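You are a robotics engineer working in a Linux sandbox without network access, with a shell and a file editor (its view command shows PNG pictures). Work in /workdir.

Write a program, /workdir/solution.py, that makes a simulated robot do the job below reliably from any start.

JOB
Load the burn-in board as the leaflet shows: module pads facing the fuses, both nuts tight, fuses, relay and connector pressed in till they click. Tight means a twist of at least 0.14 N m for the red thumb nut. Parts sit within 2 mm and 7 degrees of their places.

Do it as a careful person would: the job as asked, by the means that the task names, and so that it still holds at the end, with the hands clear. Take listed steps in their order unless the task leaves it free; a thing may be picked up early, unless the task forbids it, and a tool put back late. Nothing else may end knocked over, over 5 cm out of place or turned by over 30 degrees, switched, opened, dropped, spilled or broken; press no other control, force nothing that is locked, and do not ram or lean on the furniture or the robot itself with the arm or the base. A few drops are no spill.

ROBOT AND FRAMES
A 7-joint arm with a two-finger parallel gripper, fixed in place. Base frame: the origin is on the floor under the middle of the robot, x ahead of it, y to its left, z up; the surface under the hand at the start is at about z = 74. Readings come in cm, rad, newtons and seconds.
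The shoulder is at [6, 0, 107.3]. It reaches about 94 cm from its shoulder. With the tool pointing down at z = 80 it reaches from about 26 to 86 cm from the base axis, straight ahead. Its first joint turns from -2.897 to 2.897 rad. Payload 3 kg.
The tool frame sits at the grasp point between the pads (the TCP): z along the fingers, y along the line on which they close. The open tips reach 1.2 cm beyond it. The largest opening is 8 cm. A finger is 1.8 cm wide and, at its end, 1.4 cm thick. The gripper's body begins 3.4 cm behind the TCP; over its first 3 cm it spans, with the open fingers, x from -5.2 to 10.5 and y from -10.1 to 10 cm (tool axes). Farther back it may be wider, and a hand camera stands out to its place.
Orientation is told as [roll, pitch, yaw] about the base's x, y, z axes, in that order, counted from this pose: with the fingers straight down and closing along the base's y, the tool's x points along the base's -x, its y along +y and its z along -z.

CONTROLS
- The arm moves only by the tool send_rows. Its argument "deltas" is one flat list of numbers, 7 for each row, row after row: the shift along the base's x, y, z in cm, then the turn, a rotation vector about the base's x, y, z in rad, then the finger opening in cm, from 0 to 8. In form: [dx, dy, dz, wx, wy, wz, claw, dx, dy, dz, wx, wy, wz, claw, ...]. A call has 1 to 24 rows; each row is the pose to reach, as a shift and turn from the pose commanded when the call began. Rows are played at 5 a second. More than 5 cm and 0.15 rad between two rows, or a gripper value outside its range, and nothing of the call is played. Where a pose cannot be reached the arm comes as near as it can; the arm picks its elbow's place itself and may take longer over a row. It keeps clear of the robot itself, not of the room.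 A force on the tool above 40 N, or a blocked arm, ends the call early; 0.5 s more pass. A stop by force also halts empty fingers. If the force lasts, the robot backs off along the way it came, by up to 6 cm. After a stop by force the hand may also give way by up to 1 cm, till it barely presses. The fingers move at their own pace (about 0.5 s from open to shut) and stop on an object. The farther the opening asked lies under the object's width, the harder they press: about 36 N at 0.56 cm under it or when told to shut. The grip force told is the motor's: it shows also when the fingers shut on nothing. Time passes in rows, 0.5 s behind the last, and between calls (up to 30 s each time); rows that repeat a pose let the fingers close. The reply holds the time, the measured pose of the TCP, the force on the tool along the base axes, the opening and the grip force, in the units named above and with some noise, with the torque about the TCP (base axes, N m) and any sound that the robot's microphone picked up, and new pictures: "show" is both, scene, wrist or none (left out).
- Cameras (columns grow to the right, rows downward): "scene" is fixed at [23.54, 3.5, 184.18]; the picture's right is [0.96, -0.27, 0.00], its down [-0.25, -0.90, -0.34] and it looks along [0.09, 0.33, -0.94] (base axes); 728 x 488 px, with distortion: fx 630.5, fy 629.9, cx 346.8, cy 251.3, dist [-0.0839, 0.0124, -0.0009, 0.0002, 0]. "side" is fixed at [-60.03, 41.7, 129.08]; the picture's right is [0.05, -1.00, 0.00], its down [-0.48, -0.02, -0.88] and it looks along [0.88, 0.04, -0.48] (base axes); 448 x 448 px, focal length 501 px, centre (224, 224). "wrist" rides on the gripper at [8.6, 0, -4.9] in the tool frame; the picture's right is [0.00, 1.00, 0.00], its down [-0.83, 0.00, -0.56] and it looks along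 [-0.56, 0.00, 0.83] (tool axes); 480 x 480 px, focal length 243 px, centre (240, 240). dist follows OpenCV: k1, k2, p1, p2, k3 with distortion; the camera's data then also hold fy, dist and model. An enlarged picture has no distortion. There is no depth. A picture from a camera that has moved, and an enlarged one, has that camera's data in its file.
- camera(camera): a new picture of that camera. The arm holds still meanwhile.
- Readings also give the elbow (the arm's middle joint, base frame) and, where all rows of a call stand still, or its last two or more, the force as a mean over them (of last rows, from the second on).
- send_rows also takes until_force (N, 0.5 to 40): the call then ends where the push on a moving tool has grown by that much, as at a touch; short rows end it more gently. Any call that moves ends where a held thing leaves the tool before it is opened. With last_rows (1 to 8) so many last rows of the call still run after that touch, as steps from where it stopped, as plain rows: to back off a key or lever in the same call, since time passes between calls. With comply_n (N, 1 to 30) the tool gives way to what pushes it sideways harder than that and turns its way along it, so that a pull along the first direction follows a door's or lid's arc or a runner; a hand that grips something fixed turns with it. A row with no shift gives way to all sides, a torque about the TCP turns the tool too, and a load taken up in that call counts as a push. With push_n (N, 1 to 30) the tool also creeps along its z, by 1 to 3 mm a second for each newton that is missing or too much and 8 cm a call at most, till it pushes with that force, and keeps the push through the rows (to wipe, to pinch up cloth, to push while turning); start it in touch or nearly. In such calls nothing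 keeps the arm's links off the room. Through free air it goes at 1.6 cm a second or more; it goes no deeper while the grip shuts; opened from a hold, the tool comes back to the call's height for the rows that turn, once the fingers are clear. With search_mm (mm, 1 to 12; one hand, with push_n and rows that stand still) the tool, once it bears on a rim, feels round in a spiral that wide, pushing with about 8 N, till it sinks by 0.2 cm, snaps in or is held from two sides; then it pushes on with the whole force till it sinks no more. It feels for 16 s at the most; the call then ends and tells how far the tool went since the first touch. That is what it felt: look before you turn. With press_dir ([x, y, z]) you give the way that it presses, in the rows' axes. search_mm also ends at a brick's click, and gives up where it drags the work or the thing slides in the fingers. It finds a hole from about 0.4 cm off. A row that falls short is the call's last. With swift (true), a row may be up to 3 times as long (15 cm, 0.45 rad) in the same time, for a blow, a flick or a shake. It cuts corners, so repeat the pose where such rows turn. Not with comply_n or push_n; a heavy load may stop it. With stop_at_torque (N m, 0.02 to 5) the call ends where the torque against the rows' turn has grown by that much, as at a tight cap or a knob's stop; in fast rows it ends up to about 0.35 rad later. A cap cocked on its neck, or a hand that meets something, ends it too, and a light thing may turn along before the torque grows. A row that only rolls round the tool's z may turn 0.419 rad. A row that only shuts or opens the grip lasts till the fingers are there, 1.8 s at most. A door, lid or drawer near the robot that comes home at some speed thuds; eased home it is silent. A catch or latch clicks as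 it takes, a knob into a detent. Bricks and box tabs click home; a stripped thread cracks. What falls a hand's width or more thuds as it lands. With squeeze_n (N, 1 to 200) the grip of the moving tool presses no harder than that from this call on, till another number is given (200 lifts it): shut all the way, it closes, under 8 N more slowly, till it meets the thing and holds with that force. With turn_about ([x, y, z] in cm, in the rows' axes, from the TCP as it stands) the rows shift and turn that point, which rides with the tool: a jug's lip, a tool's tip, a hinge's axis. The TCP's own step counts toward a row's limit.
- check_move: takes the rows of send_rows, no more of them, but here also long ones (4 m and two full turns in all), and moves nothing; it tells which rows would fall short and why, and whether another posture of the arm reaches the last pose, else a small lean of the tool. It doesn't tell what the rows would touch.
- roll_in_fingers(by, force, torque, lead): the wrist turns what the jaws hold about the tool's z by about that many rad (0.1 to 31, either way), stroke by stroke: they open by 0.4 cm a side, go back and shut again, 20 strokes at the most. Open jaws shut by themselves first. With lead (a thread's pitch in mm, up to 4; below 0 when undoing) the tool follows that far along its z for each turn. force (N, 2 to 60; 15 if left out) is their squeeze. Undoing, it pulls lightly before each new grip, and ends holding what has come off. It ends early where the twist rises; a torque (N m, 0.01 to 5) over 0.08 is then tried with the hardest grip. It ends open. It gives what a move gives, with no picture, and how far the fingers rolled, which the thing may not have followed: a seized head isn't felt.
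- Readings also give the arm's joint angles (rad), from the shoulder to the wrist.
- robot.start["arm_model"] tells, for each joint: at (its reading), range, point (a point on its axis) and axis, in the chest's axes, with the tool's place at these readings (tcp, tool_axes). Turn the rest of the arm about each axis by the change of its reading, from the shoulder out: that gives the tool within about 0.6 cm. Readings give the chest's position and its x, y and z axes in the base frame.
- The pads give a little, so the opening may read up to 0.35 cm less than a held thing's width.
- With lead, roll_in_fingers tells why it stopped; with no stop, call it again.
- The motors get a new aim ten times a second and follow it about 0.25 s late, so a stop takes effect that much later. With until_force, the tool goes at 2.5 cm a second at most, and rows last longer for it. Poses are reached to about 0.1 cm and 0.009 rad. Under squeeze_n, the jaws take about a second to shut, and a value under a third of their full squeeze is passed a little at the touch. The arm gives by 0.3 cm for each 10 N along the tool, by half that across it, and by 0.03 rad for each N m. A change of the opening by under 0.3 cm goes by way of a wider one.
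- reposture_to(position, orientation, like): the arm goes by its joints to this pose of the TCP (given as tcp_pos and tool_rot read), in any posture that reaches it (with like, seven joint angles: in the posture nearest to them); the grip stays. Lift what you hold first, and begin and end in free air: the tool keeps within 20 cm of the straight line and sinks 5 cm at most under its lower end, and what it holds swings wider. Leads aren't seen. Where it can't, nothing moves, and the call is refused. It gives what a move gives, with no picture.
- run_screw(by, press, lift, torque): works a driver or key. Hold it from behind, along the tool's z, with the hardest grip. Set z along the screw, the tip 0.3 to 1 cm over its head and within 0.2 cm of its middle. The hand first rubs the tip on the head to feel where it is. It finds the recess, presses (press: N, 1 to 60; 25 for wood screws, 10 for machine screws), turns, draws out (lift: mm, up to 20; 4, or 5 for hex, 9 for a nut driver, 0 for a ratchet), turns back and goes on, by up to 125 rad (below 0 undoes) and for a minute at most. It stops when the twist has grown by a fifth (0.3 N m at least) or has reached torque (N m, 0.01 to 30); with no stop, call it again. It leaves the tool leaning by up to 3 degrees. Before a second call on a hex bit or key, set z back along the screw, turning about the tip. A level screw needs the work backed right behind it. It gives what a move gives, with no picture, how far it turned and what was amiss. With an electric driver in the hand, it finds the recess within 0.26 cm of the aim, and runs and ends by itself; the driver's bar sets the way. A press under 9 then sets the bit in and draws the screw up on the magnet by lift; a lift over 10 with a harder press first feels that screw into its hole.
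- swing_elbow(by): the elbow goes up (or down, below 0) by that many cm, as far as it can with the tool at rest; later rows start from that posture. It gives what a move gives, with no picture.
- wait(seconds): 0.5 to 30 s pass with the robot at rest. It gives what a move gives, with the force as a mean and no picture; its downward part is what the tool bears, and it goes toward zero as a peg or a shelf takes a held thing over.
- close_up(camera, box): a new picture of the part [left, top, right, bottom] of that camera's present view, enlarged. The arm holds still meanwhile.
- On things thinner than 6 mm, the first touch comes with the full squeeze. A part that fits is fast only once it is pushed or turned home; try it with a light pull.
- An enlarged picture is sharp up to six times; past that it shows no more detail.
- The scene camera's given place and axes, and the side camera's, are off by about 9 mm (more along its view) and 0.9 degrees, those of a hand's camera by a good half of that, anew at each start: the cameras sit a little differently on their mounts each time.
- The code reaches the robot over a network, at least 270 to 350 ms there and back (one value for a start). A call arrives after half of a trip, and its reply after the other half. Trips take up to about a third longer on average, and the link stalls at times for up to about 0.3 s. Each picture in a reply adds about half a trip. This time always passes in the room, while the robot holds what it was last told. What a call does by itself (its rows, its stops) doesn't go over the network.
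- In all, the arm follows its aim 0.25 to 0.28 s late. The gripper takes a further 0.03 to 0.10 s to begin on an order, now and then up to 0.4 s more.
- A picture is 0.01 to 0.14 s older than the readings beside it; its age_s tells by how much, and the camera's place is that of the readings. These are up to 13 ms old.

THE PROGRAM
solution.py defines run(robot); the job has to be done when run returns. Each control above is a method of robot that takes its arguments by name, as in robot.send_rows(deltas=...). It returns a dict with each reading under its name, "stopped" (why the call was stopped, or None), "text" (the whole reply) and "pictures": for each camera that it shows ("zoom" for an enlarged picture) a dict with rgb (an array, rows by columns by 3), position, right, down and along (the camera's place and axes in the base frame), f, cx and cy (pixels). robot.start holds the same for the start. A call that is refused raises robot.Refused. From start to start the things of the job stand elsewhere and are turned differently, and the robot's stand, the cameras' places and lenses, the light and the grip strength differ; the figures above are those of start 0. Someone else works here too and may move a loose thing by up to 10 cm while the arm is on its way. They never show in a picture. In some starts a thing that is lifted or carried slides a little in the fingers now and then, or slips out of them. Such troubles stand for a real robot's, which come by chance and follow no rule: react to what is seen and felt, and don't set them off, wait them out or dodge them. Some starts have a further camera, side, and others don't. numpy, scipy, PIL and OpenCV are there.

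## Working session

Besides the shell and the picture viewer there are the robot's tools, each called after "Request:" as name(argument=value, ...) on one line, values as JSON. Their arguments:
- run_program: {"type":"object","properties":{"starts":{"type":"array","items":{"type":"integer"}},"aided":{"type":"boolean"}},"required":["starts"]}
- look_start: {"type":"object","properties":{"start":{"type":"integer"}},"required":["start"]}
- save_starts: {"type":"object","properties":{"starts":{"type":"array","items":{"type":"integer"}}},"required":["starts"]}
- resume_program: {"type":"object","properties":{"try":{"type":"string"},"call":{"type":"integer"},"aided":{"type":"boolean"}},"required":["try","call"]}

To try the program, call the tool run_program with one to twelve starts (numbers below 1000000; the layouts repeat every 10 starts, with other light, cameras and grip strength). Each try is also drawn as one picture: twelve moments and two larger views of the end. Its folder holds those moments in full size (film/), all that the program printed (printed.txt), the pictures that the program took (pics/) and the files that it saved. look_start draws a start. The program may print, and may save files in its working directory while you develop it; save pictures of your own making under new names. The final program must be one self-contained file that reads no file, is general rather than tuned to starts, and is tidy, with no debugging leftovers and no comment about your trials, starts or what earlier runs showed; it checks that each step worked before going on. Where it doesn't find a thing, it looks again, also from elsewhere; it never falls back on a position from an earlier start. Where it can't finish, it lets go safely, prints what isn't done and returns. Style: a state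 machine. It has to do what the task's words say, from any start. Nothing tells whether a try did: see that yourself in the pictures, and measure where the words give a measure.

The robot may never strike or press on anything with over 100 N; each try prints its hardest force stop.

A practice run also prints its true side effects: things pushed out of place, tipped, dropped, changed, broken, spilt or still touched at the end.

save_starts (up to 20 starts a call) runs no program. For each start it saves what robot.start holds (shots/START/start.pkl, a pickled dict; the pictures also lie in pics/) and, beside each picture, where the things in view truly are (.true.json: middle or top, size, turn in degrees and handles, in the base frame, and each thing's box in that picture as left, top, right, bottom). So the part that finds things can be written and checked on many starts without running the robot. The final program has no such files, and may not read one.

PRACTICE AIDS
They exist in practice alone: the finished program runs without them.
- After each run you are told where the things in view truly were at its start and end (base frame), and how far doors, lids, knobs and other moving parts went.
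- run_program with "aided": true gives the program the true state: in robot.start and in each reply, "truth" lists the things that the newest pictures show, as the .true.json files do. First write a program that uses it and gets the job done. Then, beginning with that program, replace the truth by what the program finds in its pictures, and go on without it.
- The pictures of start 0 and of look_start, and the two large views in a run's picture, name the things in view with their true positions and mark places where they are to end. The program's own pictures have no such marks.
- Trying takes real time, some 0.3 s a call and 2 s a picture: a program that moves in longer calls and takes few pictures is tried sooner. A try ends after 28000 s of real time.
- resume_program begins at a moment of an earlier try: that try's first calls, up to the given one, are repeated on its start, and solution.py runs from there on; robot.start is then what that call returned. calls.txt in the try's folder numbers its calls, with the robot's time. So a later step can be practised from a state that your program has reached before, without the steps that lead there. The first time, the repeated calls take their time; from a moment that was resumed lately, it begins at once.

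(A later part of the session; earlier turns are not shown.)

```bash
cd /workdir; ls; wc -l src/*
```

```text
dev
pics
runs
shots
solution.py
src
start0
  203 src/10_geometry.py
  232 src/20_models.py
  315 src/30_vision.py
  265 src/35_world.py
  202 src/40_arm.py
  195 src/45_plan.py
  553 src/50_job.py
 1965 total
```

```bash
cd /workdir; cat src/50_job*
```

```text
# ----------------------------------------------------------------------------------------- job

# Stations for the hand camera: its place in the board's frame, and the hand's yaw, pitch and roll.
OVERVIEW = ((0, -13, 43), 0, 0.2, 0)
CALIBRATION = [((0, 0, 30), 0, 0.55, 0), ((-14, -3, 24), -1.4, 0, 0), ((-16, -14, 28), 0, 0, 0),
               ((0, -10, 26), 0, 0, -0.5), ((0, -9, 17), 0, 0, 0), ((0, -10, 26), 0, 0, 0.5),
               ((16, -14, 28), 0, 0, 0), ((14, -3, 24), 1.4, 0, 0)]
# Where a part is to lie in the tool's frame for the first and for the second of its close-ups.
CLOSE_UPS = [[(7, 0, 11), (4, 7, 11), (4, -7, 11)], [(0, 0, 6), (0, 0, 10)]]
PLATE_WEIGHT = 2.2
# How far a held part is likely to be off, along and about the tool's axes: as a rule, and after a swing.
HELD_SPREAD = np.array([0.08, 0.08, 0.06, 0.005, 0.025, 0.005])
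SWUNG_SPREAD = np.array([0.2, 0.06, 0.2, 0.005, 0.15, 0.005])
NUT_LEAD = 0.1 / (2 * np.pi)  # cm for each rad
NUT_GRIP, NUT_OPENING = 1.55, 3.0  # the TCP's height over a nut's foot, and the opening that clears the nut
STROKE_START = -3.4  # the last joint's angle before a stroke on a nut
QUICK_STROKE, SLOW_STROKE = (5.3, ROW_ROLL), (1.5, 0.07)  # the longest turn in one grip, and its turn a row
PRESS_FORCES = (12, 22, 30)
LIGHT_PINCH, FULL_SQUEEZE = 3, 200
TRIES_A_STEP = 10


class Setback(Exception):
    """Something has not worked; the job goes on by freeing the hand and looking again."""


class Job:
    """The state machine: each state is a method that acts and returns the next state."""

    def __init__(self, robot):
        self.arm = Arm(robot)
        self.world = self.planner = None
        self.done = {}  # the parts that are set in, by the slot's name
        self.slot = self.part = self.move = self.seat = None
        self.held = None  # the pose, in the tool's frame, of the part in the hand
        self.taken_at = self.taken_width = None  # the tool's pose and opening when it closed on that part
        self.onward = None  # the state that follows the pick
        self.tries = self.surveys = 0

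    def run(self, state):
        while state:
            try:
                state = state()
            except (Setback, self.arm.robot.Refused, ArithmeticError, LookupError, ValueError, cv2.error) as setback:
                print(f"{self.slot.name if self.slot else 'setting up'}: {setback}")
                self.tries += 1
                state = None if state == self.finish else self.recover if self.tries < 2 * TRIES_A_STEP else self.finish

    # ---- getting about

    def replan(self, but=None):
        self.planner = Planner(self.arm.kinematics, self.world.terrain(but))

    @property
    def holding(self):
        return self.held is not None and self.arm.width > 0.6 * self.taken_width

    def check(self, stopped):
        """Make sure that a move has run to its end, with the part still in the hand."""
        if self.held is not None and not self.holding:
            raise Setback("the part has slipped out of the fingers")
        if stopped:
            raise Setback(stopped)

    def travel(self, goal):
        """Take the tool through free air to a pose."""
        arm, joints = self.arm, self.planner.joints(goal)
        if joints is None:
            raise Setback("out of reach")
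        cargo = () if self.held is None else self.held @ self.part.kind.points
        for _ in range(2):
            start, end = arm.waypoint(arm.aim, arm.joints), arm.waypoint(goal, joints)
            self.check(arm.through(self.planner.route(start, end, cargo)))
            if np.abs(arm.pose.step_to(goal) * (1, 1, 1, 15, 15, 15)).max() < 1.2:
                return
        raise Setback("the arm fell short")

    def view_from(self, point, poses):
        pose = self.planner.vantage(point, poses)
        if pose is None:
            raise Setback("no place to look from")
        if self.held is None:
            self.arm.opening = 8.0
        self.travel(pose)

    def come_down(self, goal, height):
        """Line the open fingers up at a height over a pose, and lower them to it by feel."""
        arm, above = self.arm, goal.raised(height)
        self.check(arm.line(above, 1.0))
        arm.settle(above, 0.08)
        if not arm.shift(goal.pos[2] + 0.3 - arm.pose.pos[2], 0.5, until_force=4):
            arm.shift(goal.pos[2] - arm.pose.pos[2] - 0.05, 0.2, until_force=3)
        if arm.pose.pos[2] - goal.pos[2] > 0.25:
            raise Setback("the fingers came down on something")

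    def go_to_station(self, eye, yaw, pitch, roll, subject=(0, 0, 0)):
        board = self.world.board
        rot = tool_rotation(heading(board.rot[:, 1]) + yaw) @ turn((roll, pitch, 0))
        self.view_from(board @ subject, [Pose(board @ eye - rot @ CAMERA.pos, rot)])

    # ---- states: finding things

    def find_board(self):
        """Find the board roughly, in the scene picture or else by looking round from the hand."""
        score, board = spot_board(View(self.arm.robot.camera(camera="scene")["pictures"]["scene"]))
        guesses = [board] if score > 0.2 else []
        guesses += [flat_pose(6 + 50 * np.cos(azimuth), 50 * np.sin(azimuth), TABLE_GUESS + 8, azimuth - np.pi / 2)
                    for azimuth in (0, 0.8, -0.8, 1.6, -1.6)]
        for guess in guesses:
            self.world = World(guess)
            self.replan()
            self.go_to_station(*OVERVIEW)
            view = self.arm.look()
            score, board = spot_board(view)
            if score > 0.3:
                self.world = World(board)
                self.arm.gain = self.arm.gain * white_balance(view, board)
                return self.calibrate
        raise Setback("the board is not in sight")

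    def calibrate(self):
        """Work out how the hand camera sits, from views of the board."""
        self.replan()
        views = []
        for station in CALIBRATION:
            self.go_to_station(*station)
            views.append(self.arm.look(self.world.board.pos, 16))
        result = calibrate(views, self.world.board)
        if result is None:
            raise Setback("the camera could not be calibrated")
        self.arm.mount, self.world = result[0], World(result[1])
        return self.survey

    def survey(self):
        """Look over the whole table, each time from other places, and find all that is loose."""
        world, arm, round_ = self.world, self.arm, self.surveys
        self.surveys += 1
        self.replan()
        self.go_to_station(*OVERVIEW)
        views = [arm.look()]
        if not world.find_board(views[0]):
            raise Setback("the board is not where it was")
        if self.done:
            views.append(arm.look(world.board.pos, 15))
            world.drop_absent(views[-1])
            self.done = {name: part for name, part in self.done.items() if part in world.parts}
        for x in (-28, 28):
            aside = (0, 9, -9)[round_ % 3]
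            self.go_to_station((x + aside, -7, 45 - abs(aside)), aside * 0.04, 0.25, 0, (x, 0, 0))
            views.append(arm.look())
            views += [arm.look(world.board @ (x + dx, y, -1), 18) for dx in (-14, 14) for y in (-12, 13)]
        if not world.find_fixtures(views):
            raise Setback("a tray or the leaflet is not in sight")
        world.parts = [part for part in world.parts if part.installed]
        world.find_parts(views)
        world.find_clutter(views)
        return self.choose

    def look_nearby(self):
        """Look for a part round the place where it was last seen."""
        place = self.world.ground.floor(self.part.middle)
        if self.part in self.world.parts:
            self.world.parts.remove(self.part)
        self.replan()
        rot = tool_rotation(self.arm.kinematics.azimuth(place))
        self.view_from(place, [Pose(place - rot @ (0, 0, 28), rot)])
        self.world.find_parts([self.arm.look(), self.arm.look(place, 14)])
        return self.survey if self.world.missing(self.part.kind) else self.choose

    # ---- states: one part after the other

    def target(self):
        """The pose that the part is to have in its slot."""
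        seat = self.world.board @ self.slot.pose
        if self.slot.kind is HOOD:
            module = self.done[self.slot.name.replace("hood", "module")]
            seat = Pose(np.r_[(module.pose @ (LENS, 0, 2))[:2], seat.pos[2]], seat.rot)
        return seat

    def plan(self, part, staging):
        """The best move for a part into the slot, or else, if allowed, to a better place."""
        self.replan(but=part)
        kind, facing = part.kind, self.arm.aim.rot[:, 0]
        targets = [(self.target() @ same, 0) for same in kind.symmetries]
        move, self.onward = self.planner.plan(kind, kind.holds, part.pose, targets, facing, kind.max_lean), self.carry
        if not move and kind in FUSES.values():
            move, self.onward = self.planner.pinching(kind, part.pose, self.target()), self.swing_upright
        if not move and staging:
            move, self.onward = self.planner.staging(kind, part.pose, facing), self.lay_down
        return move

    def choose(self):
        """Take the leaflet's next step, and the part that is easiest to get for it."""
        slot = next((slot for slot in STEPS if slot.name not in self.done), None)
        self.part = None
        if slot is not self.slot:
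            self.slot, self.tries = slot, 0
        if slot is None or self.tries >= TRIES_A_STEP:
            return self.finish
        if isinstance(slot, Twist):
            return self.reach_nut
        choices = []
        parts = self.world.loose(slot.kind)
        for part in [part for part in parts if self.world.on_board(part) and part.troubles < 3] or parts:
            move = self.plan(part, staging=False)
            choices.append(((move.cost if move else 10) + 3 * part.troubles, len(choices), part, move))
            if choices[-1][0] < 0.5:
                break
        if not choices:
            self.tries += 1
            return self.survey
        self.part, self.move = min(choices)[2:]
        return self.inspect

    def inspect(self):
        """Place the part exactly from two close-ups, and plan its move."""
        part, arm = self.part, self.arm
        yaw = lean_and_yaw((part.pose @ self.move.grasp).rot)[1] if self.move else arm.kinematics.azimuth(part.middle)
        rot, radius = tool_rotation(yaw), part.kind.shape.radius
        self.replan()
        views = []
        for offsets in CLOSE_UPS:
            self.view_from(part.middle, [Pose(part.middle - rot @ (offset + EZ * (radius - 1.5)), rot) for offset in offsets])
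            views.append(arm.look(part.middle, radius + 2))
        if not self.world.locate(part, views):
            self.world.refuted.append(part)
            raise Setback("the part is not where it was seen")
        self.move = self.plan(part, staging=True)
        if not self.move:
            raise Setback("no room to take the part")
        self.seat = self.world.board.inv @ self.move.target
        return self.pick

    def pick(self):
        """Come down round the part, close on it and lift it."""
        arm, part, hold = self.arm, self.part, self.move.hold
        goal = part.pose @ self.move.grasp
        height = (part.pose @ part.kind.points)[:, 2].max() + 0.8 - (goal @ finger_points(hold.width))[:, 2].min()
        self.replan()
        arm.opening = hold.width + PLAY
        self.travel(goal.raised(height + 1.5))
        self.come_down(goal, height)
        arm.grip(0)
        if not -hold.give < arm.width - hold.width < 0.25:
            raise Setback(f"the fingers closed to {arm.width:.2f} cm, not on the part")
        self.taken_at, self.taken_width = arm.pose, arm.width
        held = arm.pose.inv @ part.pose
        held = held.swung(align(held.rot @ hold.axis, EY * np.sign(held.rot[1] @ hold.axis)), held @ hold.centre)
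        self.held = held.shifted(-EY * (held @ hold.centre)[1])
        self.replan(but=part)
        self.check(arm.shift(2.0, 0.7))
        return self.work_loose if self.overloaded() else self.onward

    def overloaded(self):
        """Whether more than the part hangs on the fingers."""
        arm, weight = self.arm, EZ * PLATE_WEIGHT * (self.part.kind is PLATE)
        if np.linalg.norm(arm.force + weight) < 1.4:
            return False
        arm.call("wait", seconds=0.5)
        return np.linalg.norm(arm.force + weight) > 1.2

    def work_loose(self):
        """Prise off a part that has caught on something, by rocking it over one finger tip."""
        arm, down = self.arm, self.taken_at
        for dip in (0.5, -0.5, 0.8, -0.8):
            rocked = down.swung(turn(down.rot[:, 0] * dip / (arm.width / 2 + 1.4)), down @ (EZ * TIP))
            if self.planner.terrain.intrusion(rocked @ HAND, 0.8) > 0:
                continue
            arm.line(down, 0.5, until_force=8)
            arm.line(rocked, 0.1, until_force=20)
            self.check(arm.line(arm.aim.raised(0.6), 0.2))
            self.check(arm.line(down.raised(1.5), 0.4, until_force=15))
            if not self.overloaded():
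                return self.onward
        self.set_down(down)
        raise Setback("the part is caught on something")

    def lay_down(self):
        """Lay the part down at a better place."""
        self.travel((self.move.target @ self.held.inv).raised(2.5))
        self.set_down(self.move.target @ self.held.inv)
        self.tries += 0.5
        return self.choose

    def look_in_hand(self, guesses=None, spread=HELD_SPREAD):
        """See how the part sits in the fingers, where it may have slid down; gives the picture."""
        arm, part = self.arm, self.part
        down = unit(EZ - arm.pose.rot[2])
        guesses = guesses or [self.held.shifted(down * slide) for slide in (0, 0.3, 0.6, 0.9)]
        view = arm.look(arm.pose @ self.held @ part.kind.shape.middle, max(part.kind.shape.radius + 1, 5.5))
        part.pose = view.tool @ self.held
        if not self.world.locate_in_hand(part, view, [view.tool @ guess for guess in guesses], spread):
            raise Setback("the part does not sit well in the fingers")
        self.held = view.tool.inv @ part.pose
        return view

    def set_down(self, goal):
        """Lower the held part till it touches, about at a pose of the tool, and let it go."""
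        arm = self.arm
        if not arm.line(arm.aim.nudged(arm.pose.step_to(goal.raised(0.5))), 0.5, until_force=3):
            arm.settle(goal.raised(0.5), 0.15)
            arm.shift(-1.5, 0.15, until_force=2)
        self.let_go()

    def let_go(self):
        arm = self.arm
        self.part.pose, self.held = arm.pose @ self.held, None
        arm.grip(self.move.hold.width + PLAY)
        self.check(arm.play([arm.aim.raised(height) for height in (0.4, 0.9, 1.5, 3, 5.5)]))

    def swing_upright(self):
        """Hook the fuse's blade under the plate's edge, and draw it round that till it points down."""
        arm, world = self.arm, self.world
        rot = tool_rotation(heading(world.board.rot[:, 1]))

        def station(y, z):
            return Pose(world.board @ (PLATE_EDGE + (0, y, z)) - rot @ (self.held @ PIVOT), rot)

        self.travel(station(*SWING[0]).raised(1.5))
        if not world.track_board(self.look_in_hand()):
            raise Setback("the board is not where it was")
        arm.play([arm.aim.nudged(arm.pose.step_to(station(*SWING[0])))], squeeze_n=LIGHT_PINCH)
        for y, z in SWING[1:]:
            self.check(arm.line(station(y, z), 0.3, until_force=8))
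        arm.play([arm.aim] * 2, squeeze_n=FULL_SQUEEZE)
        self.held = self.held.swung(align(self.held.rot[:, 2], -EZ), self.held @ PIVOT).shifted(SWING_SLIP)
        self.check(arm.line(station(-3, 1.8)))
        self.look_in_hand([self.held.swung(turn(EY * lag * DEG), self.held @ PIVOT) for lag in (-8, -25, 8, -40)], SWUNG_SPREAD)
        if angle_between(self.held.rot[:, 2], -EZ) > 26 * DEG:
            raise Setback("the fuse has not come upright")
        return self.carry

    def carry(self):
        """Bring the part over its slot, and see how it sits in the hand and where the board is."""
        self.travel(self.seated.raised(self.slot.depth + 3))
        self.check(self.arm.shift(-1.5, 0.8))
        if self.world.track_board(self.look_in_hand()):
            return self.insert
        self.tries += 1
        return self.follow_board if self.tries < TRIES_A_STEP else self.put_back

    def follow_board(self):
        """Find the board again, with or without a part in the hand."""
        self.replan(but=self.part)
        self.go_to_station(*OVERVIEW)
        if not self.world.find_board(self.arm.look()):
            raise Setback("the board is not in sight")
        self.replan(but=self.part)
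        return self.choose if self.held is None else self.carry

    @property
    def seated(self):
        """The tool's pose with the held part in its slot."""
        return self.world.board @ self.seat @ self.held.inv

    def insert(self):
        """Lower the part into its slot, feeling for the mouth if it does not go straight in."""
        arm, slot, seated = self.arm, self.slot, self.seated
        mouth = seated.raised(slot.depth + 0.3)
        self.check(arm.line(arm.aim.nudged(arm.pose.step_to(mouth)), 0.5, until_force=5))
        arm.settle(mouth, 0.08 if slot.kind.round else 0.05, tries=3)
        arm.snapped = False
        arm.shift(seated.pos[2] - 0.2 - arm.pose.pos[2], 0.2, until_force=5)
        self.check(None)
        if arm.pose.pos[2] - seated.pos[2] > slot.entered:
            arm.bear_down(8, search_mm=4)
        if arm.pose.pos[2] - seated.pos[2] > slot.entered and not arm.snapped:
            raise Setback("the part does not go in")
        if slot.kind is NUT:
            return self.start_nut
        if slot.clicks:
            return self.press
        self.let_go()
        return self.verify

    def start_nut(self):
        """Leave the nut standing on its stud, with the open fingers round it."""
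        arm, nut = self.arm, self.part
        nut.pose, self.held = arm.pose @ self.held, None
        arm.grip(NUT_OPENING)
        self.check(arm.line(Pose(nut.pose.pos + EZ * NUT_GRIP, tool_rotation(lean_and_yaw(arm.aim.rot)[1])), 0.5))
        self.look_at_nut(nut)
        if self.gap(nut) > 0.85:
            raise Setback("the nut has not gone onto its stud")
        self.world.install(nut)
        self.done[self.slot.name] = nut
        return self.choose

    def look_at_nut(self, nut):
        """See how far a nut stands over the plate, looking from the front of the board."""
        arm, world = self.arm, self.world
        yaw = nearest_turn(heading(world.board.rot[:, 1]), arm.kinematics.azimuth(nut.middle))
        swing = yaw - arm.waypoint(arm.aim, arm.joints).yaw
        if abs(swing) > 0.6 or arm.opening < NUT_OPENING:
            self.check(arm.roll(swing, NUT_OPENING))
        view = arm.look(nut.middle, 5.5)
        world.track_board(view)
        seat = min((world.board @ (x, y, PLATE_TOP) for x, y in STUDS), key=lambda seat: np.linalg.norm(seat - nut.middle))
        start = Pose(np.r_[seat[:2], max(nut.pose.pos[2], seat[2])], world.board.rot)
        freedom = np.array([FREE[2], np.r_[view.tool.rot[:, 1], 0, 0, 0]])
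        pose, share = fit([view], NUT.shape, start, freedom, (0.5, 0.3, 0.15, 0.07), world.things(but=nut))
        print("gap", round(pose.pos[2] - seat[2], 3), share)
        if share < 0.3:
            raise Setback("the nut is not seen on its stud")
        nut.pose = Pose(np.r_[seat[:2], pose.pos[2]], start.rot)

    def reach_nut(self):
        """Put the open fingers round a nut on its stud, unless they are there."""
        arm, nut = self.arm, self.done[self.slot.nut]
        if np.linalg.norm(arm.pose.pos - nut.pose.pos - EZ * NUT_GRIP) > 0.5:
            rot = tool_rotation(heading(self.world.board.rot[:, 1]))
            arm.opening = NUT_OPENING
            self.replan()
            self.travel(Pose(nut.pose.pos + EZ * (NUT_GRIP + 2.5), rot))
            self.look_at_nut(nut)
            self.come_down(Pose(nut.pose.pos + EZ * NUT_GRIP, rot), 1.5)
        return self.run_down

    def stroke(self, nut, angle, pace, torque):
        """Take a new grip on a nut and turn it; tells whether the twist has risen to the torque."""
        arm = self.arm
        self.check(arm.roll(min(arm.joints[6] - STROKE_START, angle + 0.3), NUT_OPENING))
        astray = nut.pose.pos + EZ * (NUT_GRIP - NUT_LEAD * angle) - arm.pose.pos
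        stopped = arm.roll(-angle, 0, shift=0.7 * astray, pace=pace, stop_at_torque=torque)
        if stopped and "torque" in stopped:
            return True
        self.check(stopped)
        nut.pose = nut.pose.raised(-NUT_LEAD * angle)
        return False

    def gap(self, nut):
        return (self.world.board.inv @ nut.pose.pos)[2] - PLATE_TOP

    def run_down(self):
        """Spin the nut down its stud, by as many turns as it stands over the plate."""
        nut, (longest, pace) = self.done[self.slot.nut], QUICK_STROKE
        for _ in range(3):
            if self.gap(nut) < 0.06:
                return self.tighten if self.slot.torque else self.leave_nut
            angle = self.gap(nut) / NUT_LEAD
            strokes = int(np.ceil(angle / longest))
            bears = any(self.stroke(nut, angle / strokes, pace, 0.12) for _ in range(strokes))
            self.look_at_nut(nut)
            if bears and self.gap(nut) < 0.2:
                return self.leave_nut
        raise Setback("the nut does not run down")

    def tighten(self):
        """Turn the nut on, slowly, till the twist has risen to the step's torque."""
        nut = self.done[self.slot.nut]
        if not any(self.stroke(nut, *SLOW_STROKE, self.slot.torque) for _ in range(10)):
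            raise Setback("the nut does not come tight")
        self.look_at_nut(nut)
        if self.gap(nut) > 0.2:
            raise Setback("the nut has stuck over the plate")
        return self.leave_nut

    def leave_nut(self):
        self.arm.opening = NUT_OPENING
        self.check(self.arm.play([self.arm.aim.raised(height) for height in (0, 1.2, 3.5)]))
        self.done[self.slot.name] = self.done[self.slot.nut]
        return self.choose

    def press_till_snap(self):
        """Push down, harder and harder, till the part is heard to snap in."""
        arm = self.arm
        for force in PRESS_FORCES:
            if not arm.snapped:
                arm.bear_down(force)
        arm.bear_down(1)

    def press(self):
        """Press the held part home."""
        self.press_till_snap()
        self.let_go()
        return self.verify if self.arm.snapped else self.press_on_top

    def press_on_top(self):
        """Press a part that stands in its holder home with the shut fingers, which cannot cock it."""
        arm, seat = self.arm, self.world.board @ self.seat
        top = (seat @ self.part.kind.points)[:, 2].max()
        touch = Pose(np.r_[seat.pos[:2], top + TIP], tool_rotation(heading(self.world.board.rot[:, 1])))
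        arm.grip(0)
        self.check(arm.line(touch.raised(1.5), 1.5))
        arm.settle(touch.raised(1.5), 0.08)
        arm.shift(-1.7, 0.3, until_force=5)
        self.press_till_snap()
        self.check(arm.shift(5, 1.5))
        arm.grip(NUT_OPENING)
        return self.verify

    def verify(self):
        """See that the part sits in its slot; one that has not been heard to snap in has to sit right down."""
        world, part = self.world, self.part
        view = self.arm.look(part.middle, max(part.kind.shape.radius + 1, 5.5))
        world.track_board(view)
        seat = world.board @ self.seat
        part.pose, share = fit([view], part.kind.shape, seat, SLIDING, others=world.things(but=part))
        part.snap = f"{(seat.step_to(part.pose)[:3] @ world.board.rot).round(2)}"
        part.share = share
        leeway = 0.07 if self.slot.clicks and not self.arm.snapped else 0.25
        if share < 0.35 or part.kind.difference(seat, part.pose)[0] > leeway:
            raise Setback("the part does not sit in its place")
        world.install(part)
        self.done[self.slot.name] = part
        return self.choose

    # ---- states: clearing up

    def recover(self):
        """Draw the hand up, put back what it still holds, and look again."""
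        arm = self.arm
        arm.play([arm.aim], squeeze_n=FULL_SQUEEZE)
        if self.holding and self.tries < TRIES_A_STEP + 3 and not arm.shift(2.5, 0.3, until_force=6):
            return self.put_back
        self.free_hand()
        if self.slot is None:
            return self.survey if self.surveys else self.find_board
        if self.part is None:
            return self.follow_board
        self.part.troubles += 1
        return self.look_nearby if self.part.troubles % 3 else self.survey

    def free_hand(self):
        arm = self.arm
        if self.held is not None:
            self.part.pose, self.held = arm.pose @ self.held, None
        if arm.opening < arm.width + 0.1 and arm.width > 0.2:
            arm.grip(arm.width + PLAY)
        arm.shift(4, 0.8, until_force=10)

    def put_back(self):
        """Put the part back where it was taken from."""
        self.travel(self.taken_at.raised(3))
        self.set_down(self.taken_at)
        self.part.troubles += 1
        return self.look_nearby

    def finish(self):
        """Tell what is not done, and draw the hand away."""
        for slot in STEPS:
            if slot.name not in self.done:
                print(f"not done: {slot.name}")
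        if self.holding:
            self.arm.shift(-15, 0.5, until_force=4)
        self.free_hand()


def run(robot):
    job = Job(robot)
    job.run(job.find_board)
```

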